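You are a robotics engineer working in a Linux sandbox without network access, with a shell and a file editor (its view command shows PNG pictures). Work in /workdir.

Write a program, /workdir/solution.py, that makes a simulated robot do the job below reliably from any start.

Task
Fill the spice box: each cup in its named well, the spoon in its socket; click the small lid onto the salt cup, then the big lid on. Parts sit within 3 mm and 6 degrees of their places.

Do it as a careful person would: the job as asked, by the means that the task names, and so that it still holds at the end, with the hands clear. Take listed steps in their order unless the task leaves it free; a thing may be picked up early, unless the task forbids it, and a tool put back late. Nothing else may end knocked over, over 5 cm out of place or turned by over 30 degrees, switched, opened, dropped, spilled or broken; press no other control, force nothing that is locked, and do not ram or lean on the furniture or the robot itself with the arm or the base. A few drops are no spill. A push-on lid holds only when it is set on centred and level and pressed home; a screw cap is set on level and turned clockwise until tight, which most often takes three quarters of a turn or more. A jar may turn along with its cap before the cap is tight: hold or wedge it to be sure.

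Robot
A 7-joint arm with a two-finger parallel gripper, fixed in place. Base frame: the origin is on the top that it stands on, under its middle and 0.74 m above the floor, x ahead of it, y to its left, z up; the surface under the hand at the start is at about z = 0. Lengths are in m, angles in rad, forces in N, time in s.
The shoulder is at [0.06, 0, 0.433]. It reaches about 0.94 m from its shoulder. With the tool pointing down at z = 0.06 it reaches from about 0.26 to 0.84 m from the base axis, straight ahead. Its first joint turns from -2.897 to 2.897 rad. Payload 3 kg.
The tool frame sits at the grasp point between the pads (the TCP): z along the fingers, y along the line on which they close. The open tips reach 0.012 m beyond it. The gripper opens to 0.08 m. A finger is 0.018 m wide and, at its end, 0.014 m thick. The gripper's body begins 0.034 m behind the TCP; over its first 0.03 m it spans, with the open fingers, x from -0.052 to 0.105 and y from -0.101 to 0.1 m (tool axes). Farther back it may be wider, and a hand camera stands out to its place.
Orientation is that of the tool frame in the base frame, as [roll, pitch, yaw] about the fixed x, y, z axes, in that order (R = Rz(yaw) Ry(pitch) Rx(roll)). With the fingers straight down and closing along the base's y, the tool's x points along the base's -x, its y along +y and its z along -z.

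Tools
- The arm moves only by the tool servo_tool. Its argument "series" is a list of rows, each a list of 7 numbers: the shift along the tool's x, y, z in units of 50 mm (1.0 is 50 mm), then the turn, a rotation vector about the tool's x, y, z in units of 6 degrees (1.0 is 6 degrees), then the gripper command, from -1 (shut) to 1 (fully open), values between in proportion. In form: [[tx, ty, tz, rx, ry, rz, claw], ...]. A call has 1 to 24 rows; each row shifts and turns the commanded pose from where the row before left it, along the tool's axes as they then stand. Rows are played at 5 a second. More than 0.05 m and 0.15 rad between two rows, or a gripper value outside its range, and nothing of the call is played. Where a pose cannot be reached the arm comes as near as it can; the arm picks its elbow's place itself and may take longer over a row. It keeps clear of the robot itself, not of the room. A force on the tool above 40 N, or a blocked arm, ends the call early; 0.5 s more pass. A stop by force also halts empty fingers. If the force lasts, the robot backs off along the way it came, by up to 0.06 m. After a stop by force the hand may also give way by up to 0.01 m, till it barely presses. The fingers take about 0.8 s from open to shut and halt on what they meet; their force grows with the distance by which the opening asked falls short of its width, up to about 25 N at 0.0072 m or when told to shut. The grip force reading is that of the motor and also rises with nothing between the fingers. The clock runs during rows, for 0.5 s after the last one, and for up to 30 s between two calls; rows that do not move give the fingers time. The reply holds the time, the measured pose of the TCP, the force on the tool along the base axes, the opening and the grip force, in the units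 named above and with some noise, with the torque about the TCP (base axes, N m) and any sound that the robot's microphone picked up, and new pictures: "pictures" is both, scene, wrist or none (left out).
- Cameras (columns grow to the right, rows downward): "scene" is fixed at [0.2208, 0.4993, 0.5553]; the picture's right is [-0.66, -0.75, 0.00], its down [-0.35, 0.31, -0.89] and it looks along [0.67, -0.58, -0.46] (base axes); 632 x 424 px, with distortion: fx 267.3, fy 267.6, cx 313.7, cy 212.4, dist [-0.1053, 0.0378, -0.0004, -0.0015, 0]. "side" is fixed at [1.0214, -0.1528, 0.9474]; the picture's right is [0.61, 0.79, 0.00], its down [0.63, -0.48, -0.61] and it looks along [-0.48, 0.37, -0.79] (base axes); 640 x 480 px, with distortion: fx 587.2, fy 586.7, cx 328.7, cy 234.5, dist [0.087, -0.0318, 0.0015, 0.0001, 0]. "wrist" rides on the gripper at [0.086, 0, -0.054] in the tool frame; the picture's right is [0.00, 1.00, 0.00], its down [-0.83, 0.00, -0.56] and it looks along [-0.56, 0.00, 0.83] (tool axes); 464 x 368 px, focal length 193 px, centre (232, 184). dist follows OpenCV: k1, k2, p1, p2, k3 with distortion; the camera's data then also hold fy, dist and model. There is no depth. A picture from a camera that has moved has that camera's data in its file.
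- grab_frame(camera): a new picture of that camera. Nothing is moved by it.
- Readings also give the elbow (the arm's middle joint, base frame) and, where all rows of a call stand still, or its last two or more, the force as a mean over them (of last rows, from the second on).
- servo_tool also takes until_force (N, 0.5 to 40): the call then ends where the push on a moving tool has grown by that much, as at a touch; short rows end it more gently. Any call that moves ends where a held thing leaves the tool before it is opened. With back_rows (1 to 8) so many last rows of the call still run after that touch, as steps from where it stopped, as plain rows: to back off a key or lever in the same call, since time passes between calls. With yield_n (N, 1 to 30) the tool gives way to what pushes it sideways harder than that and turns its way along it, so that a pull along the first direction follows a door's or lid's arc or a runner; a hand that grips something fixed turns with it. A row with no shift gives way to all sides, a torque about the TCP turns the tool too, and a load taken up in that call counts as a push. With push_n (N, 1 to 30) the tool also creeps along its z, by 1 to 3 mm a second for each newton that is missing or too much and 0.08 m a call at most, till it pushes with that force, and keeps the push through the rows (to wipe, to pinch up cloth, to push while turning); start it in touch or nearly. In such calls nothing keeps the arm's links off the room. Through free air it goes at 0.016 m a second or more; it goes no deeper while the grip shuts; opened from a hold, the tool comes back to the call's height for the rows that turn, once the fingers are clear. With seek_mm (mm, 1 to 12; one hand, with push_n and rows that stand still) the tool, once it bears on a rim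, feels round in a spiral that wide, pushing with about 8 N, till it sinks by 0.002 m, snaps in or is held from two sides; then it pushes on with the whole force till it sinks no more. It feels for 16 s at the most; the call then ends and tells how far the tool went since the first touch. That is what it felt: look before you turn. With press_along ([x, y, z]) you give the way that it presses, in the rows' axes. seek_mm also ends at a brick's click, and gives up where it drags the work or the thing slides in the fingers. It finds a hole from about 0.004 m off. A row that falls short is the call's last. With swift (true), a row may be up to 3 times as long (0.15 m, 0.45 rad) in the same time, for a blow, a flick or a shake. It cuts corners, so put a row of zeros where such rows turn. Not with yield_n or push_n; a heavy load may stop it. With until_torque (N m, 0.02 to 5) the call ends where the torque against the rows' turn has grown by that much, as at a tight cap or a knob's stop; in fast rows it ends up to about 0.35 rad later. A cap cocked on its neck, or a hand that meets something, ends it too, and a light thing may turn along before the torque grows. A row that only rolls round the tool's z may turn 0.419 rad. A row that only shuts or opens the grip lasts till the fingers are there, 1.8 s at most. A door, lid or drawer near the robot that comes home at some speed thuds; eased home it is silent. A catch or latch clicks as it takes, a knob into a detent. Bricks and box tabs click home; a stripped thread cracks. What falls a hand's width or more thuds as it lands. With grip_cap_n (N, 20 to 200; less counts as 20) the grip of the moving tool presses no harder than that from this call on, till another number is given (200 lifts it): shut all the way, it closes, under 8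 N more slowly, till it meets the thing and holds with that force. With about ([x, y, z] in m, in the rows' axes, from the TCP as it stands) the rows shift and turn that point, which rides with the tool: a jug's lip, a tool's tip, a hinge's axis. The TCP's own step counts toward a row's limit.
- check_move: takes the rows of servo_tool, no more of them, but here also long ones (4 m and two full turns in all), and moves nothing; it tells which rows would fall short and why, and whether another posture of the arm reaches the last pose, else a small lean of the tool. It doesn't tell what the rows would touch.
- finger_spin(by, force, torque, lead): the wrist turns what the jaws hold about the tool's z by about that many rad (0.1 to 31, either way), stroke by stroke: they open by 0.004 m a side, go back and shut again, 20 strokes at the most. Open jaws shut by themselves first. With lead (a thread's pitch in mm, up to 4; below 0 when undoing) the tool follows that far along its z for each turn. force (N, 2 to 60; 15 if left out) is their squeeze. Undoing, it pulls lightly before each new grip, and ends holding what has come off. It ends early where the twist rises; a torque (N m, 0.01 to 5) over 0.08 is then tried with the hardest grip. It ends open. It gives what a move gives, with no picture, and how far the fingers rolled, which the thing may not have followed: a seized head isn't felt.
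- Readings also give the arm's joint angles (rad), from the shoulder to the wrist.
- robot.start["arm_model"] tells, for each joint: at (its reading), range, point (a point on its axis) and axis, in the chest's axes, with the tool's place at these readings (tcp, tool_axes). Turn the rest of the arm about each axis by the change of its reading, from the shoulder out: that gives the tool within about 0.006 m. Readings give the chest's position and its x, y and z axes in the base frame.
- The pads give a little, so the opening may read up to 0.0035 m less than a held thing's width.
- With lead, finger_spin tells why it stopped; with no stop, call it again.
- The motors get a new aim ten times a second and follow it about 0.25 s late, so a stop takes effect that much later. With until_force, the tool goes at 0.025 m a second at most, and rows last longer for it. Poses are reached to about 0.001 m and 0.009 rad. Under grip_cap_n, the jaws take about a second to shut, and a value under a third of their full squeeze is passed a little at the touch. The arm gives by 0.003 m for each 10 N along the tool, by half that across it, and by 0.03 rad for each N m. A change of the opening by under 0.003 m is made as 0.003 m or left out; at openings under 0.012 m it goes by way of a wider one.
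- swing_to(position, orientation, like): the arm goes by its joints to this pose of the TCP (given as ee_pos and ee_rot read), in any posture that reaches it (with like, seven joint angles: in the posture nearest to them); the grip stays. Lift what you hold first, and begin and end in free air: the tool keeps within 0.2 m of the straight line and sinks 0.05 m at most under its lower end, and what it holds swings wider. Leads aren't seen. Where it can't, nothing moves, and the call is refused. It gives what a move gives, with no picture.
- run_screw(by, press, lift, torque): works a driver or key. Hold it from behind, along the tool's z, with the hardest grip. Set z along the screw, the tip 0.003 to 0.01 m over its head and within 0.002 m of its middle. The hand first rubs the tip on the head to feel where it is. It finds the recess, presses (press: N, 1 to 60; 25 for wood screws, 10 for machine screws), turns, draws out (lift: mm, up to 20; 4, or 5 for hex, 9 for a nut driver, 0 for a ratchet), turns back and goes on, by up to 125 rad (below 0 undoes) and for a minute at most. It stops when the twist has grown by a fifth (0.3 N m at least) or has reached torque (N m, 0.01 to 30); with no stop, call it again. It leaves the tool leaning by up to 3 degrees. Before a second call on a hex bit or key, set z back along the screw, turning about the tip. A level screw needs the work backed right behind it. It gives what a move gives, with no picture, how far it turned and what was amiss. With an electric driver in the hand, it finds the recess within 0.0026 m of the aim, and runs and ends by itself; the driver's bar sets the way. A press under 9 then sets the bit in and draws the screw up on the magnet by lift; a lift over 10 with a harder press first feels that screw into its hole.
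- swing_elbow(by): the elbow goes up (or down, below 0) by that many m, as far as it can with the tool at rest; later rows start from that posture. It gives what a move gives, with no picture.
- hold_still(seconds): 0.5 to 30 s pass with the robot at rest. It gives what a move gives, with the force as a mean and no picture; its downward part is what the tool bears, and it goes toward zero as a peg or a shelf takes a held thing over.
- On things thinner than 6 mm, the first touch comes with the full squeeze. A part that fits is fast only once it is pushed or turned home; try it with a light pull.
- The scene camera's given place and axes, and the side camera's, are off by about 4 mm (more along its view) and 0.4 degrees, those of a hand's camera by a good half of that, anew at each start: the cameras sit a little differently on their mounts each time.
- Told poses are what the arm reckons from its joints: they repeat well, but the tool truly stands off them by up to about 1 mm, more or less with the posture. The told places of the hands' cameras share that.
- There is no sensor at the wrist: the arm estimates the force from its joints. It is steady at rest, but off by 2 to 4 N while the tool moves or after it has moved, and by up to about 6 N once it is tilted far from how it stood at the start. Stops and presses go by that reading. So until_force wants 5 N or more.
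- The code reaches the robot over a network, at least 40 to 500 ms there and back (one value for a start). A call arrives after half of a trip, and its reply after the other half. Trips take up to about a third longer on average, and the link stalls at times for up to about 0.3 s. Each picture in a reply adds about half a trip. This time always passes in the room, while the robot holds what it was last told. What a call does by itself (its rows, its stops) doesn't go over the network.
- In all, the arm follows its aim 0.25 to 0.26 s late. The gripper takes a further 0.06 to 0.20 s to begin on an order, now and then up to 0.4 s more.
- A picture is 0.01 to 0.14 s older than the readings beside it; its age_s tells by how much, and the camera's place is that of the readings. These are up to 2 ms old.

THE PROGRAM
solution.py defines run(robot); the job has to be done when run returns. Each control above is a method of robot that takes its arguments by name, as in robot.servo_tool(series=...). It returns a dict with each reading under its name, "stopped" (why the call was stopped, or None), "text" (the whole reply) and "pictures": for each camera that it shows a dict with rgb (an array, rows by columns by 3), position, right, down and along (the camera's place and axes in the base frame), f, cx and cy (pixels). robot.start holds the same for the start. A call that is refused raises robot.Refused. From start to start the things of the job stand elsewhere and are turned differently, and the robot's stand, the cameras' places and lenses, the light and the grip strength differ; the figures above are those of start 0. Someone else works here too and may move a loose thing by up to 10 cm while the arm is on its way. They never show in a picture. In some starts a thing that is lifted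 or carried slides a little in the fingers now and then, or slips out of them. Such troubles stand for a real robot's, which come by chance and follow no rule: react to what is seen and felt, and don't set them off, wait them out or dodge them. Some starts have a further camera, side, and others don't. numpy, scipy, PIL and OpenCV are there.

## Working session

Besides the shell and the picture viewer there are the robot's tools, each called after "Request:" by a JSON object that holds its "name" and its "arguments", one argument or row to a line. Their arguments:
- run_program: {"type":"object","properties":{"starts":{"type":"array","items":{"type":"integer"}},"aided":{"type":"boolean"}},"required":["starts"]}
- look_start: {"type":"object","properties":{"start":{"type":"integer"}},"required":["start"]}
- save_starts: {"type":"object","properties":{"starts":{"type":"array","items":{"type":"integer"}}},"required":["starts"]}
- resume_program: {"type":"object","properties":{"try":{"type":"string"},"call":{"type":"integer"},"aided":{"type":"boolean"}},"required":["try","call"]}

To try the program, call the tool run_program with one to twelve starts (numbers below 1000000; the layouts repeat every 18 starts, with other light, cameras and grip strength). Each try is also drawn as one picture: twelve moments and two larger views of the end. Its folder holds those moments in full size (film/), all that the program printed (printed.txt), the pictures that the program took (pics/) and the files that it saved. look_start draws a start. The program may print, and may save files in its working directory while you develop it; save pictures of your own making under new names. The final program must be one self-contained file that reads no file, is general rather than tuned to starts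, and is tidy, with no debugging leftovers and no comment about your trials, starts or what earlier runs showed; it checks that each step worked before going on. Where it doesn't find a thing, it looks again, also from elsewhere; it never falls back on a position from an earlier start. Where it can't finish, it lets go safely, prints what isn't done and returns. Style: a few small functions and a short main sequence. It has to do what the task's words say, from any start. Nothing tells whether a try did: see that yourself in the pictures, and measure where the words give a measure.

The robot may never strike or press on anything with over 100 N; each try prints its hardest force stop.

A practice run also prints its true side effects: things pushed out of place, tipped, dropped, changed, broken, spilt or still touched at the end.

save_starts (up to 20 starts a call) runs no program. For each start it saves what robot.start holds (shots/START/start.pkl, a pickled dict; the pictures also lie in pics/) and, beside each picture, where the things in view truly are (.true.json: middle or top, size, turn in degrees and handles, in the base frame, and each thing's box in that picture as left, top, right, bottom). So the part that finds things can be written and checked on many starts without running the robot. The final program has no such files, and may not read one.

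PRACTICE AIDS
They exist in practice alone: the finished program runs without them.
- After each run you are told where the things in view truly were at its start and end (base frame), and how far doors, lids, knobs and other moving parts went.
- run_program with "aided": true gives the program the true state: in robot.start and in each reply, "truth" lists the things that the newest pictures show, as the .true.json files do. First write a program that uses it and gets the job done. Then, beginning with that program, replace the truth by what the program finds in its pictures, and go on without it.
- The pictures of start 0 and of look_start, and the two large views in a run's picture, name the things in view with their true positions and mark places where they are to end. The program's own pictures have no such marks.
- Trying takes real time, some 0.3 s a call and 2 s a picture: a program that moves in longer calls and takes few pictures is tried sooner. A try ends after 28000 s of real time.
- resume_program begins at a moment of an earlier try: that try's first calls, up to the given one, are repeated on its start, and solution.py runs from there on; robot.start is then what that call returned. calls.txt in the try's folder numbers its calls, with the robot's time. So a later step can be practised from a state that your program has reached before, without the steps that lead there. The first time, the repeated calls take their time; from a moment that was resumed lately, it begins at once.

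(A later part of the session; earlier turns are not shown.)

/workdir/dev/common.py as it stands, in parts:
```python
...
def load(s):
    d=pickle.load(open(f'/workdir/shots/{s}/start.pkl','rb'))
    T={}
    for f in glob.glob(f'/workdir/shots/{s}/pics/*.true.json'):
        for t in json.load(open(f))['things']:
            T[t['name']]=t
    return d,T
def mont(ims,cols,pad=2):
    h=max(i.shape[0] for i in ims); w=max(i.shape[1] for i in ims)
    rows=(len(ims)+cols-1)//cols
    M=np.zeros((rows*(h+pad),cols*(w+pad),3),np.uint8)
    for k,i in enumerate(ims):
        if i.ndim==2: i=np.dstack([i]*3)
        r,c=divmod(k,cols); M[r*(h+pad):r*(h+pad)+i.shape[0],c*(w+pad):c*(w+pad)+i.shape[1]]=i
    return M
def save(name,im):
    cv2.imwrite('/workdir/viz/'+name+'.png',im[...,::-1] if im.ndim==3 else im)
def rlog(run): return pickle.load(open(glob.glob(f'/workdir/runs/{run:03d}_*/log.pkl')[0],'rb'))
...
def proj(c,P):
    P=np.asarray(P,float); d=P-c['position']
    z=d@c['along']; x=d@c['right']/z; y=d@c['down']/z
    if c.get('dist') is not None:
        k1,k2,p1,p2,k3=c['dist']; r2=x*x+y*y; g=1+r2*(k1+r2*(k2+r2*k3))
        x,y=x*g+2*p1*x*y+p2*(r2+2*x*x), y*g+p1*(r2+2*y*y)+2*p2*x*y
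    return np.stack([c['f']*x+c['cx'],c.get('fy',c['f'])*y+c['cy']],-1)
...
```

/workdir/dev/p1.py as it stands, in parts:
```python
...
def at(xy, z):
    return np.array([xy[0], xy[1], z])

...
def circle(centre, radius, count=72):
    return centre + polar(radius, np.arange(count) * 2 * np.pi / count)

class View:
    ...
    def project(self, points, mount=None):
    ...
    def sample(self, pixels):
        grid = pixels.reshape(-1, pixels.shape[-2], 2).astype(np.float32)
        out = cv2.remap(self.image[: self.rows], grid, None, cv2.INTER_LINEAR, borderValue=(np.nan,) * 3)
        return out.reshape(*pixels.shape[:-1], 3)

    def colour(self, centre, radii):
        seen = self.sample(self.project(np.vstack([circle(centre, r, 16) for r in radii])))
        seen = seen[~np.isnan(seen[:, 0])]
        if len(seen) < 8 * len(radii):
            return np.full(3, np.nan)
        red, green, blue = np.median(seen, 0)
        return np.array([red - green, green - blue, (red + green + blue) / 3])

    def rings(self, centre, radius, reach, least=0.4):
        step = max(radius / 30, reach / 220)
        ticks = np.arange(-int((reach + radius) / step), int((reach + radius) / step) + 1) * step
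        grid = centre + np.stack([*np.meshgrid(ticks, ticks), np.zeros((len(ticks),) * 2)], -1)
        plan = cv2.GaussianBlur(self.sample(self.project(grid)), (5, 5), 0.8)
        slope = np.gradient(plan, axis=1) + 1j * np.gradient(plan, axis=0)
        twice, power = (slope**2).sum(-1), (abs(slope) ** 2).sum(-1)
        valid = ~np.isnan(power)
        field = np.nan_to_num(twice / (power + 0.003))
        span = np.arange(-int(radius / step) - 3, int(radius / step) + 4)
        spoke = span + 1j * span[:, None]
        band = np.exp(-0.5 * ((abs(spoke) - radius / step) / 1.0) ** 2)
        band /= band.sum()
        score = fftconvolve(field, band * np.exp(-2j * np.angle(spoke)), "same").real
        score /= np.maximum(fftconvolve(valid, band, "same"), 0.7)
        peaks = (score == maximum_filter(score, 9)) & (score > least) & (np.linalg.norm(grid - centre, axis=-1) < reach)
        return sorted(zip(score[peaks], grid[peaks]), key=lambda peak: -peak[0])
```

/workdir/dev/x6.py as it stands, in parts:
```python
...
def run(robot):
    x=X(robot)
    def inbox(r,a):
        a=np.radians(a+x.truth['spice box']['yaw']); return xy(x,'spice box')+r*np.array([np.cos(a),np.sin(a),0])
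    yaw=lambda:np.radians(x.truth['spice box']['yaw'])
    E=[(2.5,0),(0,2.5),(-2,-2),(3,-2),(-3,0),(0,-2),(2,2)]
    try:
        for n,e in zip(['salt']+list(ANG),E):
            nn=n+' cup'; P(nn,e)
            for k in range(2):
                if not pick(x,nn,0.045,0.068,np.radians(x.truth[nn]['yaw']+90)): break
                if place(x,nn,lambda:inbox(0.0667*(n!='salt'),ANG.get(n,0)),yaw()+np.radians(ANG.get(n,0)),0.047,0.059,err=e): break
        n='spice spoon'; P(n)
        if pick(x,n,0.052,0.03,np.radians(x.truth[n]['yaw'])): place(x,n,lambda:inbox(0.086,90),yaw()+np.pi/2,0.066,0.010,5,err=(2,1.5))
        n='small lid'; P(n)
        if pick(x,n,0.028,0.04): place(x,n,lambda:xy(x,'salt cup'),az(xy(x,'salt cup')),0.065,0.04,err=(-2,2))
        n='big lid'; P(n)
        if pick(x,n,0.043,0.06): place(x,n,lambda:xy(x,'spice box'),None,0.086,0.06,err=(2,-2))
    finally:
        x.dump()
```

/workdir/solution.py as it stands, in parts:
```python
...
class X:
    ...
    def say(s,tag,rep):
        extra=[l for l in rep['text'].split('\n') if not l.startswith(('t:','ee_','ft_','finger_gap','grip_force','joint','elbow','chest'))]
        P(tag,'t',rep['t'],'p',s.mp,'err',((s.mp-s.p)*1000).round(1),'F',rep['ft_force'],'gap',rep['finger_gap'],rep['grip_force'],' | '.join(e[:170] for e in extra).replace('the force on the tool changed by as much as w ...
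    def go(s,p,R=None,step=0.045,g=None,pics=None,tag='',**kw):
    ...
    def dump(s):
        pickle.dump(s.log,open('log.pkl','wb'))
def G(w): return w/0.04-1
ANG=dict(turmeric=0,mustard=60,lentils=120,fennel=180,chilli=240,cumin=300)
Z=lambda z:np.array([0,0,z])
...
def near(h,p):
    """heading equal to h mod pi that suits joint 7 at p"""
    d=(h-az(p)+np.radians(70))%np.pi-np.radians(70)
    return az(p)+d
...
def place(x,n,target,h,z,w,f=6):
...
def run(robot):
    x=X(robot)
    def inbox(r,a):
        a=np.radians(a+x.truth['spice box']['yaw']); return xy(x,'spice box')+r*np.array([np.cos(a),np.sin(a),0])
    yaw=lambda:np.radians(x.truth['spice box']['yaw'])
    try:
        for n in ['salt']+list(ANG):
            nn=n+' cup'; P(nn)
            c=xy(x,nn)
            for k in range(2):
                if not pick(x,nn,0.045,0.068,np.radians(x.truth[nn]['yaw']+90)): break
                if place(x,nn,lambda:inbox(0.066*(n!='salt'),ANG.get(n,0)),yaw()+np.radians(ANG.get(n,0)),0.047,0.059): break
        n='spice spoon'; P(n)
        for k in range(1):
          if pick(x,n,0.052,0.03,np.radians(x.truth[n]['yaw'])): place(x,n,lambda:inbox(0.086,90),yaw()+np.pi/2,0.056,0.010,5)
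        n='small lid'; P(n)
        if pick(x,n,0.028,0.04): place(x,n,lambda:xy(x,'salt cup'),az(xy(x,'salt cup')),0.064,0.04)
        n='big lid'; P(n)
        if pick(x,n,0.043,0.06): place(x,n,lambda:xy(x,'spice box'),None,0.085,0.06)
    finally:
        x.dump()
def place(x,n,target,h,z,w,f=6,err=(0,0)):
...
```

```bash
cd /workdir/dev; sed -i 's|field = np.nan_to_num(twice / (power + 0.003))|field = np.nan_to_num(twice) / (np.nan_to_num(power) + 0.003)|' p1.py; cat > t2.py <<'E'
from common import *
from p1 import *
S=list(range(36))+[1000,54321]
F={'box':[], 'lid':[], 'fp':[], 'fpl':[]}
def feat(v,p,z):
    s=v.sample(v.project(np.vstack([circle(at(p,z),r,24) for r in (0.035,0.05,0.065,0.08,0.095)])))
    s=s[~np.isnan(s[:,0])]
    if len(s)<60: return None
    c=v.colour(at(p,z),(0.04,0.06,0.08,0.095)); k=v.colour(at(p,0.04),(0.003,0.008))
    return [*c,s.mean(1).std(),c[2]-k[2],np.percentile(s[:,0]-s[:,2],90)]
for s in S:
  d,T=load(s)
  for cam in ('scene','side'):
    v=View(d['pictures'][cam])
    b=np.array(T['spice box']['centre'][:2]); l=np.array(T['big lid']['centre'][:2])
    for name,r,z in (('box',0.103,0.0535),('lid',0.107,0.02)):
        for sc,p in v.rings(np.array([0.06,0,z]),r,0.9,0.35):
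            f=feat(v,p,z)
            if f is None or np.hypot(p[0]-.06,p[1])<0.2: continue
            db,dl=np.linalg.norm(p[:2]-b),np.linalg.norm(p[:2]-l)
            if name=='box' and db<0.025: F['box'].append([sc,*f,s])
            elif name=='lid' and dl<0.025: F['lid'].append([sc,*f,s])
            elif name=='box' and db>0.06: F['fp'].append([sc,*f,s])
            elif name=='lid' and dl>0.06: F['fpl'].append([sc,*f,s])
for k in F:
    a=np.array(F[k]); print(k,len(a)); print(np.nanpercentile(a,[0,5,50,95,100],0).round(2))
a=np.array(F['fp']); m=(abs(a[:,1])<0.2)&(abs(a[:,2])<0.3)&(a[:,4]>0.3); a=a[m]; print(len(a)); print(a[np.argsort(-a[:,0])[:10]].round(2))
a=np.array(F['fpl']); m=(abs(a[:,1])<0.15)&(abs(a[:,2])<0.25)&(a[:,5]>0.5); a=a[m]; print(len(a)); print(a[np.argsort(-a[:,0])[:10]].round(2))
E
python t2.py
```

```text
box 79
[[    0.38     0.03     0.05     4.32     0.29    -0.57     0.38     0.  ]
 [    0.48     0.06     0.08     4.38     0.33    -0.55     0.51     1.9 ]
 [    0.6      0.14     0.15     4.65     0.39    -0.3      0.79    18.  ]
 [    0.75     0.24     0.23     4.89     0.46    -0.11     1.11   131.5 ]
 [    0.77     0.24     0.28     5.22     0.53     0.25     1.23 54321.  ]]
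lid 75
[[    0.43    -0.06     0.03     4.59     0.02     0.9     -0.02     0.  ]
 [    0.61    -0.01     0.05     4.7      0.03     0.98     0.07     1.7 ]
 [    0.84     0.04     0.11     4.97     0.18     1.06     0.17    19.  ]
 [    0.89     0.09     0.16     5.19     0.34     1.13     0.27   324.5 ]
 [    0.91     0.13     0.18     5.46     0.48     1.16     0.31 54321.  ]]
fp 304
[[    0.35    -0.26    -0.25     3.22     0.02    -0.82    -0.02     0.  ]
 [    0.36    -0.16    -0.2      4.11     0.05    -0.29     0.09     2.15]
 [    0.42     0.02     0.08     4.68     0.28    -0.06     0.54    19.  ]
 [    0.86     0.34     0.72     5.14     0.5      1.23     1.21  1000.  ]
 [    0.91     1.       0.93     5.56     0.63     1.66     1.48 54321.  ]]
fpl 358
[[    0.35    -0.22    -0.25     3.22     0.03    -0.85     0.05     0.  ]
 [    0.36    -0.15    -0.21     4.26     0.13    -0.58     0.15     2.  ]
 [    0.44     0.08     0.12     4.59     0.34    -0.1      0.79    19.  ]
 [    0.63     0.26     0.73     5.07     0.49     0.32     1.17  1000.  ]
 [    0.79     0.87     0.97     5.56     0.63     1.24     1.34 54321.  ]]
103
[[ 0.62  0.07  0.12  4.99  0.31  0.28  0.19  5.  ]
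 [ 0.61  0.08  0.13  5.04  0.46 -0.03  0.25 22.  ]
 [ 0.61  0.07  0.15  4.99  0.32  0.23  0.23 30.  ]
 [ 0.6   0.05  0.14  4.76  0.46  0.08  0.22 28.  ]
 [ 0.59  0.07  0.14  5.07  0.33 -0.02  0.23 22.  ]
 [ 0.53  0.08  0.16  4.95  0.46 -0.03  0.28 19.  ]
 [ 0.52  0.07  0.17  4.75  0.47  0.14  0.27  8.  ]
 [ 0.51 -0.15 -0.17  4.25  0.32 -0.05  0.42  8.  ]
 [ 0.51  0.01  0.01  4.47  0.42 -0.06  0.05 10.  ]
 [ 0.5   0.01 -0.01  4.5   0.51 -0.8   0.06  9.  ]]
6
[[    0.59     0.14     0.13     4.73     0.32     0.69     0.72     4.  ]
 [    0.54     0.14     0.14     4.7      0.41     0.91     0.79    15.  ]
 [    0.53     0.07     0.13     4.38     0.4      1.24     0.68    18.  ]
 [    0.53     0.13     0.19     4.58     0.38     0.96     1.15    28.  ]
 [    0.44     0.04     0.02     4.6      0.38     0.74     0.73    14.  ]
 [    0.37     0.02     0.06     5.11     0.55     1.11     0.26 54321.  ]]
```

```bash
cd /workdir/dev; cat > v3.py <<'E'
from common import *
ims=[]
def crop(c,P,half=0.04):
    uv=proj(c,P); dist=np.linalg.norm(np.array(P)-c['position']); h=int(half/dist*c['f']*1.1)
    if not (0<uv[0]<464 and 0<uv[1]<260) or (np.array(P)-c['position'])@c['along']<0: return
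    im=cv2.getRectSubPix(c['rgb'],(2*h,2*h),tuple(uv))
    ims.append(cv2.resize(im,(230,230),interpolation=cv2.INTER_CUBIC)); cv2.putText(ims[-1],'%.2f'%dist,(3,14),0,0.5,(255,255,255),1)
for r in (3,4,5,9):
    sp=None
    for l in rlog(r):
        for t in l.get('truth',[]):
            if t['name']=='spice spoon': sp=t['centre']
        if sp and 'wrist' in l['pictures'] and sp[2]<0.033 and np.linalg.norm(np.array(sp)-l['pictures']['wrist']['position'])<0.3: crop(l['pictures']['wrist'],sp)
n=len(ims)
for s in range(36):
    d,T=load(s); c=d['pictures']['wrist']
    if np.linalg.norm(np.array(T['spice spoon']['centre'])-c['position'])<0.42: crop(c,T['spice spoon']['centre'])
print(n,len(ims))
save('a',mont(ims[:40],8))
E
python v3.py
```

```text
41 60
```

View /workdir/viz/a.png

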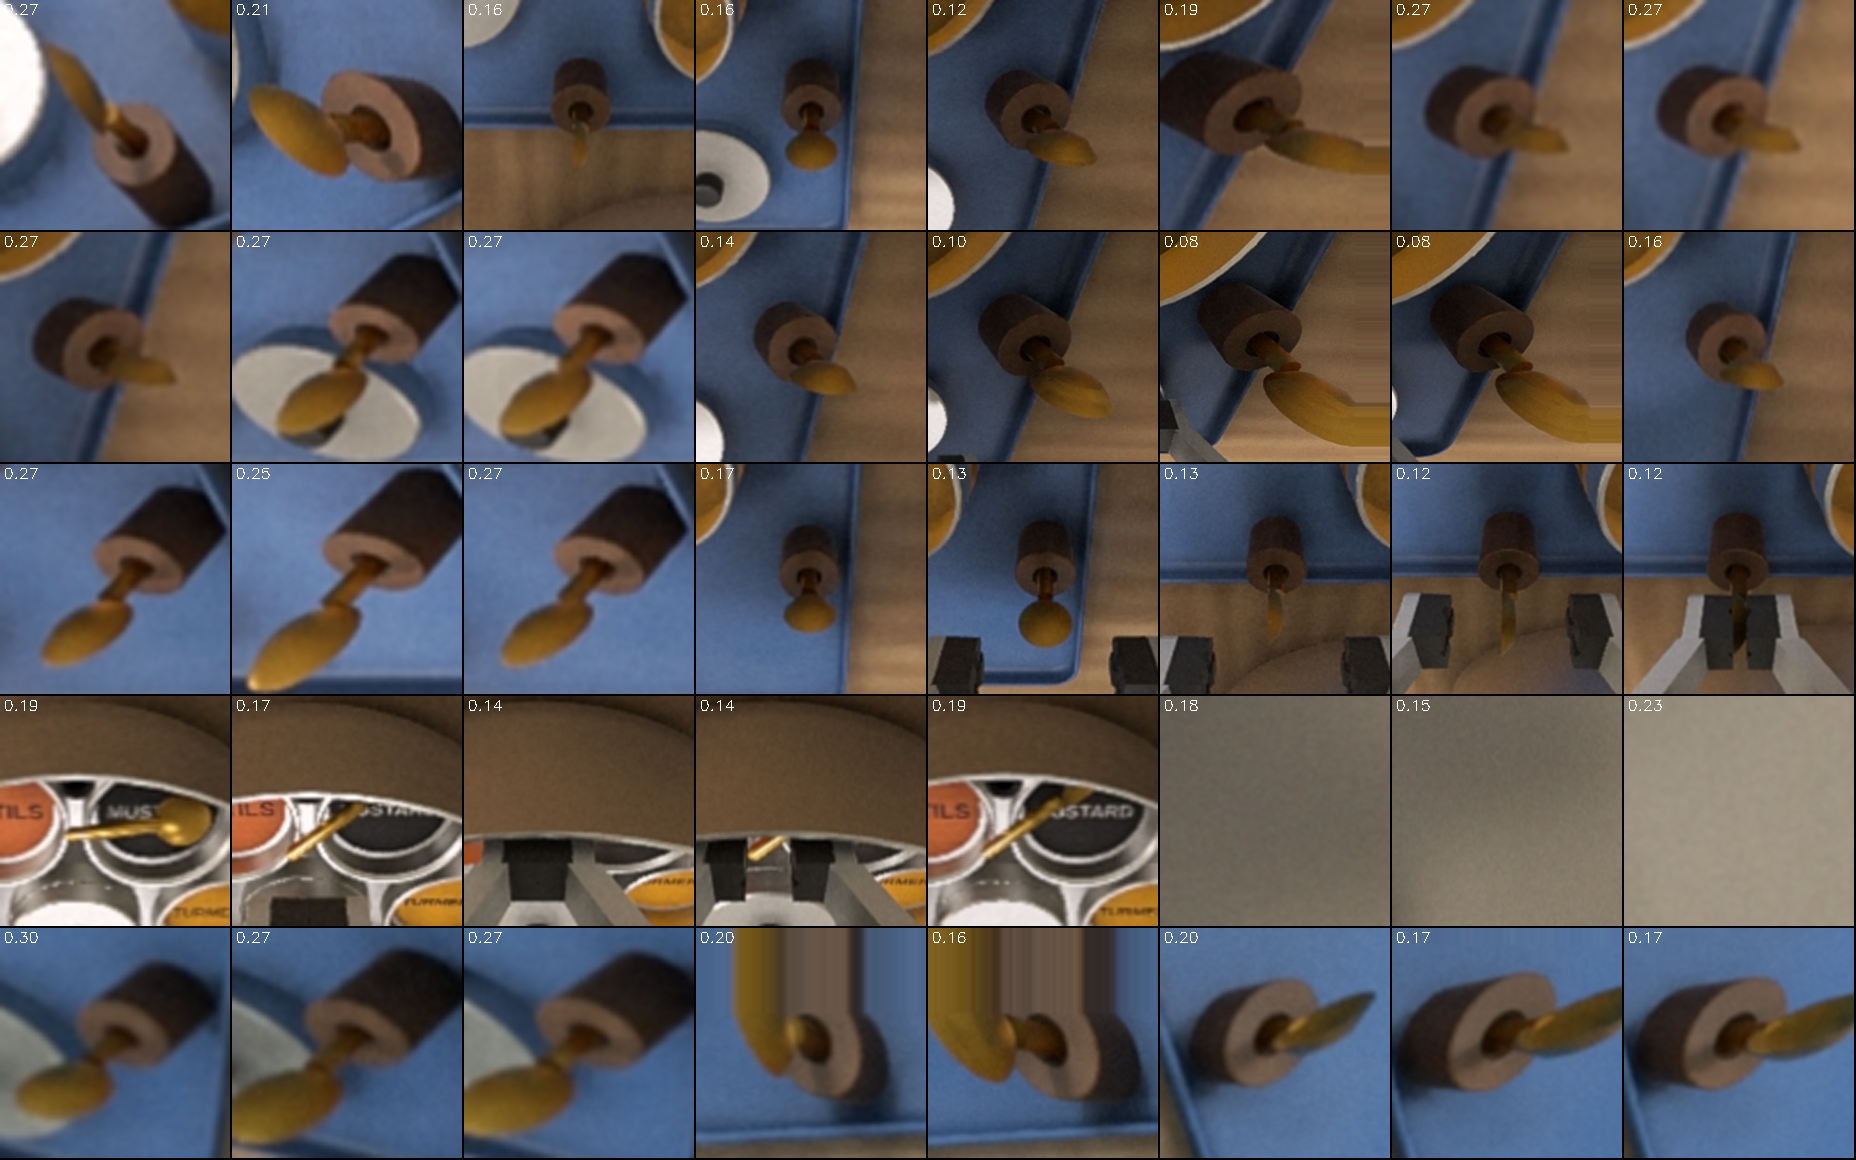

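```bash
cd /workdir/dev; cat > sol.py <<'E'
"""Fill the spice box: the cups, the spoon, the small lid, then the big lid.

The fixed cameras tell roughly where things are.  The hand camera is calibrated on the
box and then measures each part and its place just before they are handled.

A pose is (x, y, z, heading, tilt).  The hand camera looks along the heading, the fingers
close across it, and a positive tilt swings the fingertips towards it.
"""

from collections import namedtuple

import cv2
import numpy as np
from scipy.ndimage import gaussian_filter1d, maximum_filter
from scipy.optimize import least_squares, linear_sum_assignment
from scipy.signal import fftconvolve
from scipy.spatial.transform import Rotation

DEG = np.pi / 180
UP = np.array([0.0, 0.0, 1.0, 0.0, 0.0])

# The robot.
SHOULDER = np.array([0.06, 0.0, 0.433])
STAND_MIDDLE, STAND_HALF, STAND_TOP = np.array([-0.0235, 0.0475]), np.array([0.1735, 0.1725]), 0.10
CAMERA, SIGHT = np.array([0.086, 0.0, -0.054]), np.array([-0.29, 0.0, 0.957])
ROWS_ABOVE_FINGERS, ROWS_ABOVE_PALM = 235, 335
CARRY_Z = 0.125

# Each thing is known by one ring: its radius and its height at the start.  A part is gripped
# at grip_z, reads as width between the fingers and sits higher by rise in its place.
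Kind = namedtuple("Kind", "radius z top grip_z width opening release rise tilts", defaults=[None] * 6)
CUP = Kind(0.0262, 0.0475, 0.050, 0.045, 0.0535, 0.068, 0.059, 0.002, range(-40, 26, 5))
SPOON = Kind(0.012, 0.028, 0.061, 0.050, 0.0044, 0.030, 0.010, 0.002, range(-10, 11, 5))
SMALL_LID = Kind(0.0295, 0.014, 0.026, 0.028, 0.0146, 0.040, 0.030, 0.038, range(-10, 11, 5))
BIG_LID = Kind(0.106, 0.020, 0.030, 0.043, 0.031, 0.060, 0.050, 0.044, range(-45, 21, 5))
BOX = Kind(0.1022, 0.0535, 0.054)
WELL = Kind(0.0293, 0.017, 0.017)
WELL_ORBIT, LABEL_Z, SOCKET_ORBIT, SOCKET_Z = 0.0667, 0.006, 0.0857, 0.032

# Colours of the spices and their labels: log red/green, log green/blue, log brightness.
SPICES = {
    "salt": (0.03, 0.06, 4.95),
    "turmeric": (0.35, 1.00, 4.35),
    "mustard": (0.07, 0.05, 3.80),
    "lentils": (0.56, 0.52, 4.40),
    "fennel": (-0.08, 0.47, 4.40),
    "chilli": (0.76, 0.13, 4.10),
    "cumin": (0.21, 0.26, 4.10),
}
COLOUR_SPREAD = np.array([0.08, 0.12, 0.35])
KINDS = {**dict.fromkeys(SPICES, CUP), "spoon": SPOON, "small lid": SMALL_LID, "big lid": BIG_LID, "box": BOX}


class Stuck(Exception):
    """The job cannot go on."""


# ---------------------------------------------------------------- geometry


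def at(point, z):
    return np.array([point[0], point[1], z])


def polar(radius, angle):
    x, y = radius * np.cos(angle), radius * np.sin(angle)
    return np.stack([x, y, np.zeros_like(x)], -1)


def circle(centre, radius, count=72):
    return centre + polar(radius, np.arange(count) * 2 * np.pi / count)


def apart(a, b):
    return np.linalg.norm(a[..., :2] - b[..., :2], axis=-1)


def bearing(point):
    return np.arctan2(point[..., 1], point[..., 0] - SHOULDER[0])


def unwind(heading, point):
    """The same heading, counted within the last joint's range at that point."""
    lowest = bearing(point) - 135 * DEG
    return lowest + (heading - lowest) % (2 * np.pi)


def rotation(pose):
    return Rotation.from_euler("yz", np.stack([np.pi - pose[..., 4], pose[..., 3]], -1))


def reach_margin(poses):
    """How far the wrist's centre stays inside the arm's reach at each pose."""
    along = rotation(poses).apply([0, 0, 1])
    flange = poses[:, :3] - 0.207 * along
    out = polar(1.0, bearing(flange))
    out -= along * (out * along).sum(1, keepdims=True)
    wrist = flange - 0.088 * out / np.linalg.norm(out, axis=1, keepdims=True) - SHOULDER
    span = np.linalg.norm(wrist, axis=1)
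    return np.min([span - 0.21, 0.715 - span, np.hypot(*wrist[:, :2].T) - 0.145], 0)


def within_reach(pose):
    """The nearest pose on the same bearing that the arm reaches with ease."""
    poses = np.tile(pose, (140, 1))
    poses[:, :3] = at(SHOULDER, pose[2]) + polar(np.linspace(0.2, 0.895, 140), bearing(pose))
    poses = np.vstack([pose, poses])
    return poses[np.argmin(apart(poses, pose) + 10 * np.maximum(0.02 - reach_margin(poses), 0))]


def from_stand(points):
    """The level vector from the robot's stand to each point."""
    offset = points[..., :2] - STAND_MIDDLE
    return offset - np.clip(offset, -STAND_HALF, STAND_HALF)


def hand_points(opening):
    """Points on the fingers, the palm and the camera, in the tool's axes."""
    blocks = [
        ((-0.009, 0.009, 3), (opening / 2, opening / 2 + 0.014, 2), (-0.006, 0.012, 2)),
        ((-0.010, 0.010, 2), (opening / 2, opening / 2 + 0.026, 2), (-0.025, -0.025, 1)),
        ((-0.033, 0.033, 4), (0.008, 0.102, 6), (-0.070, -0.034, 2)),
        ((-0.052, -0.052, 1), (0.0, 0.030, 3), (-0.070, -0.034, 2)),
        ((0.068, 0.105, 3), (0.0, 0.020, 2), (-0.036, -0.036, 1)),
    ]
    half = np.vstack([np.stack(np.meshgrid(*[np.linspace(*side) for side in block]), -1).reshape(-1, 3) for block in blocks])
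    return np.vstack([half, half * [1, -1, 1]])


def clearance(poses, opening, obstacles):
    """The hand's least distance, at each pose, from the stand and from upright tubes."""
    points = poses[:, None, :3] + hand_points(opening) @ rotation(poses).as_matrix().transpose(0, 2, 1)
    room = np.maximum(np.linalg.norm(from_stand(points), axis=-1), points[..., 2] - STAND_TOP) - 0.005
    for centre, inner, outer, top in [(SHOULDER, -1, 0.10, 1.0), *obstacles]:
        off = apart(points, centre)
        room = np.minimum(room, np.max([off - outer, inner - off, points[..., 2] - top], 0))
    return room.min(1)


def best_pose(point, headings, tilt, opening, obstacles):
    """The cost and pose of the heading that suits this point best; the cost is infinite if none does."""
    poses = np.array([[*point, unwind(heading, point), tilt] for heading in headings])
    room = clearance(poses, opening, obstacles)
    reach = np.minimum(reach_margin(poses), reach_margin(poses + 0.03 * UP) + 0.003)
    twist = abs(poses[:, 3] - bearing(point) - 45 * DEG)
    cost = 400 * np.maximum(0.008 - room, 0) + 200 * np.maximum(0.025 - reach, 0) + 0.3 * twist + 3 * abs(tilt)
    cost[(room < 0.0005) | (reach < 0) | (twist > 148 * DEG)] = np.inf
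    return cost.min(), poses[cost.argmin()]


# ---------------------------------------------------------------- pictures


class View:
    """A picture with its camera; mount is the camera's true shift and turn from its told place."""

    def __init__(self, picture, mount=(0.0,) * 6, rows=None):
        self.picture, self.mount, self.rows = picture, np.array(mount), rows
        self.place = np.array(picture["position"])
        self.axes = np.column_stack([picture[key] for key in ("right", "down", "along")])
        self.image = np.log(picture["rgb"].astype(np.float32) + 6)

    def project(self, points):
        turn = Rotation.from_rotvec(self.mount[3:]).as_matrix()
        local = ((points - self.place) @ self.axes - self.mount[:3]) @ turn
        flat = np.clip(local[..., :2] / np.maximum(local[..., 2:], 1e-3), -3, 3)
        k1, k2, p1, p2, k3 = self.picture.get("dist", np.zeros(5))
        r2 = (flat**2).sum(-1, keepdims=True)
        flat = flat * (1 + r2 * (k1 + r2 * (k2 + r2 * k3)) + 2 * flat @ [[p2], [p1]]) + r2 * [p2, p1]
        focal = self.picture["f"]
        return flat * [focal, self.picture.get("fy", focal)] + [self.picture["cx"], self.picture["cy"]]

    def sample(self, pixels):
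        """Log colours at these pixels, NaN where the picture does not show them."""
        grid = pixels.reshape(-1, pixels.shape[-2], 2).astype(np.float32)
        colours = cv2.remap(self.image[: self.rows], grid, None, cv2.INTER_LINEAR, borderValue=(np.nan,) * 3)
        return colours.reshape(*pixels.shape[:-1], 3)

    def patch(self, centre, radii):
        """Samples, in the terms of SPICES, on level circles about centre."""
        red, green, blue = self.sample(self.project(np.vstack([circle(centre, r, 20) for r in radii]))).T
        samples = np.column_stack([red - green, green - blue, (red + green + blue) / 3])
        samples = samples[~np.isnan(red)]
        return samples if len(samples) > 10 * len(radii) else np.full((1, 3), np.nan)

    def plan(self, centre, half, step):
        """A level grid about centre and the log colours seen on it."""
        ticks = np.arange(-int(half / step), int(half / step) + 1) * step
        grid = centre + np.stack([*np.meshgrid(ticks, ticks), np.zeros((len(ticks),) * 2)], -1)
        return grid, self.sample(self.project(grid))

    def rings(self, centre, radius, reach):
        """Level rings of this radius within reach of centre, as (score, middle), the best first."""
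        step = max(radius / 30, reach / 220)
        grid, colours = self.plan(centre, reach + radius, step)
        colours = cv2.GaussianBlur(colours, (5, 5), 0.8)
        slope = np.gradient(colours, axis=1) + 1j * np.gradient(colours, axis=0)
        seen = ~np.isnan(slope[..., 0])
        slope = np.nan_to_num(slope)
        edges = (slope**2).sum(-1) / ((abs(slope) ** 2).sum(-1) + 0.003)
        span = np.arange(-int(radius / step) - 3, int(radius / step) + 4)
        spokes = span + 1j * span[:, None]
        band = np.exp(-0.5 * (abs(spokes) - radius / step) ** 2)
        band /= band.sum()
        score = fftconvolve(edges, band * np.exp(-2j * np.angle(spokes)), "same").real
        score /= np.maximum(fftconvolve(seen, band, "same"), 0.7)
        peaks = (score == maximum_filter(score, 9)) & (score > 0.35) & (apart(grid, centre) < reach)
        return sorted(zip(score[peaks], grid[peaks]), key=lambda peak: -peak[0])

    def trace(self, loop, reach, bright):
        """Across a loop of pixels, the strongest bright line or edge: normals, pixels, weights."""
        normals = (np.roll(loop, -1, 0) - np.roll(loop, 1, 0))[:, ::-1] * [1, -1]
        normals /= np.linalg.norm(normals, axis=1, keepdims=True) + 1e-9
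        steps = np.arange(-reach - 4, reach + 4.1, 0.25)
        profile = self.sample(loop[:, None] + steps[:, None] * normals[:, None])
        if bright:
            response = -25 * gaussian_filter1d(profile.mean(-1), 5, order=2, truncate=3.2)
        else:
            response = 4 * np.linalg.norm(gaussian_filter1d(profile, 4, axis=1, order=1), axis=-1)
        response, steps = np.nan_to_num(response[:, 16:-16]), steps[16:-16]
        shift = steps[response.argmax(1)]
        weights = np.clip(response.max(1) / 0.08, 0, 1) * (abs(shift) < reach)
        return normals, loop + shift[:, None] * normals, weights


def fit(outline, guess, spread, bright=True, reaches=(5, 3, 2)):
    """Fit the loops of outline(values), each a (view, pixels), to the lines in the pictures.

    Returns the values and the share of the outline that lies on a line.
    """
    guess, spread = np.array(guess, float), np.array(spread)
    change = np.zeros(len(guess))
    for reach in reaches:
        traces = [view.trace(loop, reach, bright) for view, loop in outline(guess + change * spread)]
        normals, found, weights = (np.concatenate(part) for part in zip(*traces))

        def misses(change):
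            loops = np.vstack([loop for _, loop in outline(guess + change * spread)])
            return ((loops - found) * normals).sum(1)

        def residuals(change):
            miss = misses(change) / (0.25 * reach)
            return np.append(weights * miss / (1 + miss**2) ** 0.4, change)

        change = least_squares(residuals, change).x
    return guess + change * spread, np.mean(weights * (abs(misses(change)) < 1))


def fit_ring(view, kind, guess, spread, reaches=(5, 3, 2)):
    def outline(centre):
        return [(view, view.project(circle(centre, kind.radius)))]

    return fit(outline, guess, spread, kind is CUP, reaches)


def spice_misfit(view, centre):
    """How unlike each spice the colour about centre is."""
    colour = np.median(view.patch(centre, (0.005, 0.011, 0.016)), 0)
    misfit = np.linalg.norm((colour - list(SPICES.values())) / COLOUR_SPREAD, axis=1)
    return dict(zip(SPICES, np.fmin(misfit, 5.0)))


def has_knob(view, centre, face, height):
    """Whether a dark knob stands on the middle of a face with these radii."""
    knob = view.patch(centre + [0, 0, height], (0.002, 0.004))
    return np.median(view.patch(centre, face)[:, 2]) - np.median(knob[:, 2]) > 0.55


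def has_brass(view, centre):
    return np.percentile(view.patch(at(centre, 0.048), (0.001, 0.003))[:, 1], 70) > 0.6


def looks_like(view, name, centre, score):
    """Whether the ring at centre belongs to the named thing."""
    kind = KINDS[name]
    if kind is CUP:
        misfit = spice_misfit(view, centre)
        plain = not has_knob(view, centre, (0.014, 0.019), 0.0)
        return score > 0.5 and plain and misfit[name] == min(misfit.values()) < 4
    face = kind.radius * np.array([0.55, 0.7, 0.85])
    samples = view.patch(centre, face)
    red, yellow, _ = np.median(samples, 0)
    if kind is SPOON:
        return 0.1 < red < 0.6 and -0.05 < yellow < 0.5 and has_brass(view, centre)
    grey = abs(red - 0.06) < 0.22 and abs(yellow - 0.1) < 0.25
    if kind is BOX:
        samples = view.patch(centre, (0.035, 0.05, 0.065, 0.08))
        return grey and np.percentile(samples[:, 0] + samples[:, 1], 93) > 0.45 and samples[:, 2].std() > 0.25
    return score > 0.5 and grey and has_knob(view, centre, face, 0.2 * kind.radius) and samples[:, 2].std() < 0.4


def spoon_bowl(view, holder):
    """The middle and direction of the brass bowl over the holder, seen from above."""
    grid, colours = view.plan(at(holder, 0.048), 0.016, 0.0004)
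    brass = grid[colours[..., 1] - colours[..., 2] > 0.55][:, :2]
    if len(brass) < 100:
        raise Stuck("the spoon's bowl is not to be seen")
    x, y = np.linalg.eigh(np.cov(brass.T))[1][:, 1]
    return at(brass.mean(0), SPOON.z), np.arctan2(y, x)


# ---------------------------------------------------------------- the arm


class Arm:
    """Turns poses into servo rows and keeps track of the commanded pose."""

    def __init__(self, robot):
        self.robot, self.reply = robot, robot.start
        self.mount = np.zeros(6)
        self.claw = 1.0
        self.sounds = []
        self.take_measured()

    def measured(self):
        return np.array(self.reply["ee_pos"]), Rotation.from_euler("xyz", self.reply["ee_rot"])

    def take_measured(self):
        point, self.turn = self.measured()
        _, across, along = self.turn.as_matrix().T
        heading = unwind(np.arctan2(-across[0], across[1]), point)
        self.pose = np.array([*point, heading, np.arctan2(along @ polar(1.0, heading), -along[2])])

    def rows_to(self, pose, step):
        shift, spin = pose[:3] - self.pose[:3], (self.turn.inv() * rotation(pose)).as_rotvec()
        count = int(max(np.linalg.norm(shift) / step, np.linalg.norm(spin) / 0.14)) + 1
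        turns = self.turn * Rotation.from_rotvec(np.outer(np.arange(count), spin / count))
        self.pose, self.turn = pose, rotation(pose)
        return [[*row, *spin / count / (6 * DEG), self.claw] for row in turns.inv().apply(shift) / count / 0.05]

    def move(self, *poses, step=0.035, **options):
        """Go through the poses in straight lines; True unless the move was stopped."""
        start = self.pose[:3]
        rows = np.vstack([self.rows_to(pose, step) for pose in poses]).tolist()
        for first in range(0, len(rows), 24):
            self.reply = self.robot.servo_tool(series=rows[first : first + 24], **options)
            self.sounds.append(str(self.reply.get("heard")))
            if self.reply["stopped"]:
                break
        stop = self.reply["stopped"]
        if stop and "row's line" in stop:
            line = self.pose[:3] - start
            self.pose = np.array([*start + line * (line @ (self.measured()[0] - start)) / (line @ line), *self.pose[3:]])
        elif stop:
            self.take_measured()
        return not stop

    def arrive(self, *poses):
        """Move in free air, and correct the tool until it stands at the last pose."""
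        for slack in (0.0015, 0.002, 0.004):
            self.move(*poses)
            point, turn = self.measured()
            poses = poses[-1:]
            if np.linalg.norm(point - poses[0][:3]) < slack and (turn.inv() * rotation(poses[0])).magnitude() < 8 * slack:
                return
            self.take_measured()
        raise Stuck("the arm does not get to its pose")

    def travel(self, goal):
        """Rise, swing round the base at a height and radius that are free, and go to goal."""
        start, end = (within_reach(pose + max(CARRY_Z - pose[2], 0) * UP) for pose in (self.pose, goal))
        ends = np.array([[apart(pose, SHOULDER), bearing(pose), *pose[2:]] for pose in (start, end)])
        count = int(max(np.linalg.norm(end[:3] - start[:3]) / 0.03, np.linalg.norm(end[3:] - start[3:]) / 0.12)) + 2
        arc = [np.array([*at(SHOULDER, z) + polar(r, angle), *rest]) for r, angle, z, *rest in np.linspace(*ends, count)]
        self.arrive(*map(within_reach, arc), goal)

    def probe(self, goal, force):
        """Feel the way to goal; True if something was touched first."""
        return not self.move(goal, step=0.005, until_force=force)

    def grip(self, opening):
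        self.claw = opening / 0.04 - 1
        self.move(self.pose)

    def holds(self, kind):
        return abs(self.reply["finger_gap"] - kind.width) < 0.0025 and self.reply["grip_force"] > 8

    def look_at(self, point, heading, tilt, distance):
        """A hand picture of point from that far."""
        pose = np.array([*point, heading, tilt])
        pose[:3] -= rotation(pose).apply(CAMERA + distance * SIGHT)
        pose = within_reach(pose + max(CARRY_Z - pose[2], 0) * UP)
        pose[3] = np.clip(unwind(heading, point), bearing(pose) - 105 * DEG, bearing(pose) + 195 * DEG)
        self.travel(pose)
        self.move(pose, pictures="wrist")
        return View(self.reply["pictures"]["wrist"], self.mount, ROWS_ABOVE_FINGERS)

    def fixed_views(self):
        names = [name for name in self.robot.start["pictures"] if name != "wrist"]
        return [View(self.robot.grab_frame(camera=name)["pictures"][name]) for name in names]


# ---------------------------------------------------------------- the job


class Job:
    def __init__(self, robot):
        self.arm = Arm(robot)
        self.where = {}  # the middle of each thing's ring, as last seen
        self.box_yaw = self.spoon_yaw = 0.0
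        self.angles = {}  # of the wells and the socket, about the box's middle
        self.placed = []
        self.vacant = []  # spots that cups were taken from
        self.held = None  # the part in the fingers, and where it may be set down
        self.offset = np.zeros(3)  # from the TCP to the held part's ring: ahead, left, up

    # ------------------------------------------------------------ finding

    def spot(self, view, name, near, reach):
        """Note the thing's place if the view shows it within reach of near."""
        kind = KINDS[name]
        for score, centre in view.rings(at(near, kind.z), kind.radius, reach):
            on_box = kind is not BOX and "box" in self.where and apart(centre, self.where["box"]) < BOX.radius
            if not on_box and 0.12 < apart(centre, SHOULDER) < 0.95 and looks_like(view, name, centre, score):
                self.where[name] = centre
                return True
        return False

    def search(self, name, near):
        """Look for a thing from high up, from several places and with every camera."""
        for swing, turn in ((0, 0), (0, 170), (0.45, 80), (-0.45, 10), (-0.2, -80)):
            point = at(SHOULDER, 0.03) + polar(apart(near, SHOULDER), bearing(near) + swing)
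            view = self.arm.look_at(point, bearing(point) + turn * DEG, 0.0, 0.3)
            if self.spot(view, name, point, 0.3):
                return
            if KINDS[name] is not SPOON and any(self.spot(v, name, near, 0.6) for v in self.arm.fixed_views()):
                return
        raise Stuck(f"the {name} is nowhere to be seen")

    def find(self, name, heading, tilt):
        """A close view of the thing, following it if it has been moved."""
        distance = {SPOON: 0.15, BOX: 0.22, BIG_LID: 0.24}.get(KINDS[name], 0.17)
        for _ in range(5):
            last = self.where[name]
            view = self.arm.look_at(last, heading, tilt, distance)
            if not (self.spot(view, name, last, 0.02) or self.spot(view, name, last, 0.13)):
                self.search(name, last)
            elif apart(self.where[name], last) < 0.012:
                return view
        raise Stuck(f"the {name} cannot be made out")

    def place_of(self, name, box=None):
        """The middle of the part's ring when it sits in its place."""
        x, y, yaw = (*self.where["box"][:2], self.box_yaw) if box is None else box
        kind = KINDS[name]
        orbit = 0.0 if name not in self.angles else SOCKET_ORBIT if kind is SPOON else WELL_ORBIT
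        return np.array([x, y, kind.z + kind.rise]) + polar(orbit, yaw + self.angles.get(name, 0.0))

    def box_outline(self, view, box):
        """The box's rim and, for each well, its own rim or that of the cup in it."""
        loops = [circle(at(box, BOX.z), BOX.radius, 160)]
        for name in SPICES:
            centre = self.place_of(name, box)
            loops.append(circle(centre, CUP.radius, 20) if name in self.placed else circle(at(centre, WELL.z), WELL.radius, 40))
        return [(view, view.project(loop)) for loop in loops]

    def well_misfits(self, view, z):
        """For each spice, how unlike it the colour is at every 2 degrees round the box."""
        misfits = [spice_misfit(view, point) for point in circle(at(self.where["box"], z), WELL_ORBIT, 180)]
        return {name: np.array([misfit[name] for misfit in misfits]) for name in SPICES if name != "salt"}

    def read_labels(self, view):
        """Tell the wells apart by their labels, and find the dark socket between two of them."""
        misfits = self.well_misfits(view, LABEL_Z)
        table = np.array(list(misfits.values()))
        phase = gaussian_filter1d(table.min(0).reshape(6, 30).sum(0), 3, mode="wrap").argmin()
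        self.box_yaw = phase * 2 * DEG
        self.angles = dict(zip(misfits, linear_sum_assignment(table[:, phase::30])[1] * 60 * DEG))

    def find_socket(self, views):
        def brightness(angle):
            point = at(self.where["box"], SOCKET_Z - 0.002) + polar(SOCKET_ORBIT, self.box_yaw + angle)
            return np.nanmean([np.median(view.patch(point, (0.002, 0.004))[:, 2]) for view in views])

        self.angles["spoon"] = min(np.arange(30, 360, 60) * DEG, key=brightness)

    def calibrate(self, views):
        """Fit the hand camera's mount and the box's pose to views from all sides."""

        def outline(values):
            for view in views:
                view.mount = values[3:]
            return [loop for view in views for loop in self.box_outline(view, values[:3])]

        guess = [*self.where["box"][:2], self.box_yaw, *self.arm.mount]
        values, support = fit(outline, guess, [0.01, 0.01, 0.1] + [0.003] * 3 + [0.005] * 3, reaches=(6, 4, 3, 2))
        if support < 0.2:
            raise Stuck("the box does not fit its pictures")
        self.where["box"], self.box_yaw, self.arm.mount = at(values, BOX.z), values[2], values[3:]

    def measure_box(self, heading, tilt):
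        """Update the box's pose from a new view."""
        last = self.where["box"]
        view = self.find("box", heading, tilt)
        if apart(self.where["box"], last) > 0.006:
            labels, cups = self.well_misfits(view, LABEL_Z), self.well_misfits(view, CUP.z)
            shifted = [np.roll((cups if name in self.placed else labels)[name], -round(self.angles[name] / (2 * DEG))) for name in labels]
            self.box_yaw = gaussian_filter1d(sum(shifted), 3, mode="wrap").argmin() * 2 * DEG
        guess = [*self.where["box"][:2], self.box_yaw]
        values, _ = fit(lambda box: self.box_outline(view, box), guess, [0.005, 0.005, 0.05])
        self.where["box"], self.box_yaw = at(values, BOX.z), values[2]
        return view

    def survey(self):
        """Find every thing, read the labels and calibrate the hand camera."""
        views = self.arm.fixed_views()
        for name in ("box", "big lid", *SPICES):
            any(self.spot(view, name, self.where.get("box", SHOULDER), 0.9 if KINDS[name] is not CUP else 0.65) for view in views)
        if "box" not in self.where:
            self.search("box", self.arm.pose)
        ahead = bearing(self.where["box"])
        views = [self.find("box", ahead - 85 * DEG, 0.0)]
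        self.read_labels(views[0])
        for turn, distance in ((-85, 0.14), (0, 0.22), (95, 0.22), (95, 0.14), (180, 0.22)):
            views.append(self.arm.look_at(self.where["box"], ahead + turn * DEG, 0.0, distance))
        self.calibrate(views)
        self.find_socket(views)
        cups = [self.where[name] for name in SPICES if name in self.where]
        tray = np.median(cups, 0) if cups else self.where["box"]
        view = self.arm.look_at(tray, bearing(tray) + 10 * DEG, 0.0, 0.32)
        for name in (*SPICES, "small lid", "spoon"):
            if not self.spot(view, name, tray, 0.3):
                self.search(name, tray)
        if "big lid" not in self.where:
            self.search("big lid", self.where["box"])

    # ------------------------------------------------------------ planning

    def obstacles(self, name):
        """Everything but the named part, as upright tubes: middle, inner and outer radius, top."""
        tubes = [(self.where["box"], BOX.radius - 0.001, BOX.radius + 0.002, BOX.top)]
        for other, kind in KINDS.items():
            if other not in (name, "box"):
                centre = self.place_of(other) if other in self.placed else self.where[other]
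                tubes.append((centre, -1, kind.radius + 0.001, kind.top + centre[2] - kind.z))
        return tubes

    def plan(self, name, goal):
        """The cost, grasp pose and release pose for a move of the part's ring to goal."""
        kind, obstacles = KINDS[name], self.obstacles(name)
        from_headings = to_headings = self.box_yaw + np.arange(0, 360, 5) * DEG
        if kind is SPOON:
            from_headings = self.spoon_yaw + np.array([0, np.pi])
            to_headings = self.box_yaw + self.angles[name] + np.array([-0.5, 0.5]) * np.pi
        plans = []
        for tilt in np.array(kind.tilts) * DEG:
            above = [0, 0, kind.grip_z - kind.z + 0.006 * abs(tilt)]
            pick_cost, grasp = best_pose(self.where[name] + above, from_headings, tilt, kind.opening, obstacles)
            put_cost, release = best_pose(goal + above, to_headings, tilt, kind.width, obstacles)
            plans.append((pick_cost + put_cost, grasp, release))
        return min(plans, key=lambda plan: plan[0])

    def goal_of(self, name):
        """Where the part's ring is let go; the spoon slides down the last of its socket by itself."""
        return self.place_of(name) + [0, 0, 0.015 * (name == "spoon")]

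    def next_cup(self):
        """Salt first, while the middle well has room round it; then whichever is easiest."""
        left = [name for name in SPICES if name not in self.placed]
        return "salt" if "salt" in left else min(left, key=lambda name: self.plan(name, self.goal_of(name))[0])

    def route(self, name):
        """The plan to the part's place or, if no one grip suits both ends, to a vacant spot on the way."""
        cost, grasp, release = self.plan(name, self.goal_of(name))
        if cost < np.inf:
            return grasp, release, None
        others = [centre for centre, *_ in self.obstacles(name)] + [self.where[name]]
        spots = [spot for spot in self.vacant if apart(np.array(others), spot).min() > 0.07]
        for spot in sorted(spots, key=lambda spot: abs(apart(spot, SHOULDER) - 0.5)):
            cost, grasp, release = self.plan(name, spot)
            if cost < np.inf:
                return grasp, release, spot
        raise Stuck(f"the {name} is out of the hand's reach")

    # ------------------------------------------------------------ handling

    def measure_part(self, name):
        """Update the part's place from a close view with the hand turned as it will grasp."""
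        kind = KINDS[name]
        if kind is SPOON:
            self.find(name, unwind(self.arm.pose[3], self.where[name]), 0.0)
            ahead = self.arm.pose[3]
            view = self.arm.look_at(at(self.where[name], 0.048) + polar(0.035, ahead), ahead, 0.0, 0.12)
            self.where[name], self.spoon_yaw = spoon_bowl(view, self.where[name])
        else:
            view = self.find(name, *self.route(name)[0][3:])
            self.where[name], _ = fit_ring(view, kind, self.where[name], [0.005, 0.005, 0.0003])

    def pick(self, name, grasp, release):
        """Take the part and lift it; True if it is then in the fingers."""
        arm, kind = self.arm, KINDS[name]
        approach = np.append(-rotation(grasp).apply([0, 0, 0.09 - grasp[2]]), [0, 0])
        arm.claw = kind.opening / 0.04 - 1
        arm.travel(grasp + approach)
        if arm.probe(grasp, 6) and arm.pose[2] > grasp[2] + 0.003:
            arm.move(grasp + approach)
            return False
        arm.grip(0.0)
        if arm.holds(kind):
            gap = self.where[name] - arm.measured()[0]
            self.offset = np.array([gap @ polar(1.0, grasp[3]), 0.0, gap[2]])
            away = from_stand(grasp)
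            rest = grasp + np.append(away * max((kind.radius + 0.02) / np.linalg.norm(away) - 1, 0), [0, 0, 0])
            self.held = (name, rest)
            arm.move(grasp + 0.008 * UP, rest + 0.008 * UP, step=0.01)
            if self.still_held():
                arm.move(rest + 0.02 * UP, rest + approach, step=0.02)
            if self.still_held():
                return True
        self.open_and_rise(kind.opening)
        return False

    def still_held(self):
        if self.held and not self.arm.holds(KINDS[self.held[0]]):
            self.held = None
        return self.held is not None

    def open_and_rise(self, opening):
        self.held = None
        self.arm.grip(opening)
        self.arm.move(self.arm.pose + max(0.09 - self.arm.pose[2], 0.03) * UP, step=0.02)

    def set_down(self, pose):
        """Stand the held part on what lies under pose, and let go."""
        kind = KINDS[self.held[0]]
        self.arm.travel(pose + 0.03 * UP)
        self.arm.probe(pose - 0.012 * UP, 6)
        self.open_and_rise(kind.opening)

    def measure_held(self, view, kind):
        """Update where the part sits in the fingers."""
        point, heading = self.arm.measured()[0], Rotation.from_euler("z", self.arm.pose[3])
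        view.rows = ROWS_ABOVE_PALM

        def outline(offset):
            return [(view, view.project(circle(point + heading.apply(offset), kind.radius)))]

        offset, support = fit(outline, self.offset, [0.001, 0.0003, 0.003], reaches=(7, 4, 2))
        if support > 0.3:
            self.offset = offset

    def seat(self, name, release):
        """Lower the held part into its place, feeling round for the way in; True once it is home."""
        arm, kind = self.arm, KINDS[name]
        heading = Rotation.from_euler("z", release[3])
        home = np.array([*self.goal_of(name) - heading.apply(self.offset), *release[3:]])
        arm.travel(home + max(0.02, 0.105 - home[2]) * UP)
        for poke in range(13):
            aim = home + np.append(polar(0.0011 * np.sqrt(poke), release[3] + 2.4 * poke), [0, 0])
            if poke:
                arm.move(arm.pose + (home[2] + 0.02 - arm.pose[2]) * UP, aim + 0.02 * UP, step=0.01)
            if not self.still_held():
                return False
            arm.sounds.clear()
            arm.probe(aim - 0.006 * UP * (kind is not SPOON), 7)
            if arm.measured()[0][2] < home[2] + 0.006 and (kind in (CUP, SPOON) or self.press_home()):
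                return self.still_held()
        arm.move(arm.pose + (home[2] + 0.02 - arm.pose[2]) * UP)
        return False

    def press_home(self):
        """Press the lid down; True if it was heard to click."""
        top = self.arm.pose
        self.arm.probe(top - 0.016 * UP, 24)
        return any("snap" in sound for sound in self.arm.sounds)

    def put(self, name, release):
        """Carry the held part to its place; True if it was let go there."""
        kind = KINDS[name]
        for _ in range(2):
            if kind is not BIG_LID:
                view = self.measure_box(*release[3:])
                if not self.still_held():
                    return False
                if kind in (CUP, SMALL_LID):
                    self.measure_held(view, kind)
            if self.seat(name, release):
                self.where[name] = self.place_of(name)
                self.open_and_rise(kind.release)
                return True
            if not self.still_held():
                return False
        self.set_down(self.held[1])
        return False

    def deliver(self, name):
        """Bring one part to its place, starting over whenever a step does not work."""
        for _ in range(7):
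            if name == "big lid":
                self.measure_box(*self.route(name)[1][3:])
            self.measure_part(name)
            origin = self.where[name]
            grasp, release, spot = self.route(name)
            if not self.pick(name, grasp, release):
                continue
            if name in SPICES:
                self.vacant.append(origin)
            if spot is not None:
                self.set_down(release)
                self.where[name] = spot
            elif self.put(name, release):
                self.placed.append(name)
                return
        raise Stuck(f"the {name} does not go into its place")

    def stand_clear(self):
        if self.still_held():
            self.set_down(self.held[1])
        self.arm.move(within_reach(self.arm.pose + max(0.2 - self.arm.pose[2], 0) * UP))


def run(robot):
    job = Job(robot)
    try:
        job.survey()
        for _ in SPICES:
            job.deliver(job.next_cup())
        for name in ("spoon", "small lid", "big lid"):
            job.deliver(name)
    except (Stuck, robot.Refused) as trouble:
        left = [name for name in KINDS if name != "box" and name not in job.placed]
        print(f"Stopped: {trouble}. Not in place: {', '.join(left)}.")
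    job.stand_clear()
E
cat > wrap.py <<'E'


# ================= development wrapper =================
import pickle as _pk, traceback as _tb
np.set_printoptions(precision=4, suppress=True, linewidth=220)
_f = open("dbg.txt", "w")
_LOG, _TR, _S = [], {}, {"tag": "", "job": None, "t": 0}
_N = {**{n: n + " cup" for n in SPICES}, "spoon": "spice spoon", "box": "spice box", "small lid": "small lid", "big lid": "big lid"}
def _P(*a): print("%6.1f" % _S["t"], *a, file=_f, flush=True)
class _Proxy:
    def __init__(s, r):
        s.r = r; s.start = r.start; s.Refused = r.Refused; s.n = 0; s.note(r.start, "start", {})
    def note(s, rep, what, kw):
        _S["t"] = rep.get("t", _S["t"])
        for t in rep.get("truth", []):
            old = _TR.get(t["name"])
            if old and t["name"] in _N.values() and not _S["tag"].startswith(("put", "pick")) and np.linalg.norm(np.subtract(old["centre"], t["centre"])) > 0.004: _P("  MOVED", t["name"], old["centre"], t["centre"])
            _TR[t["name"]] = t
        j = _S["job"]
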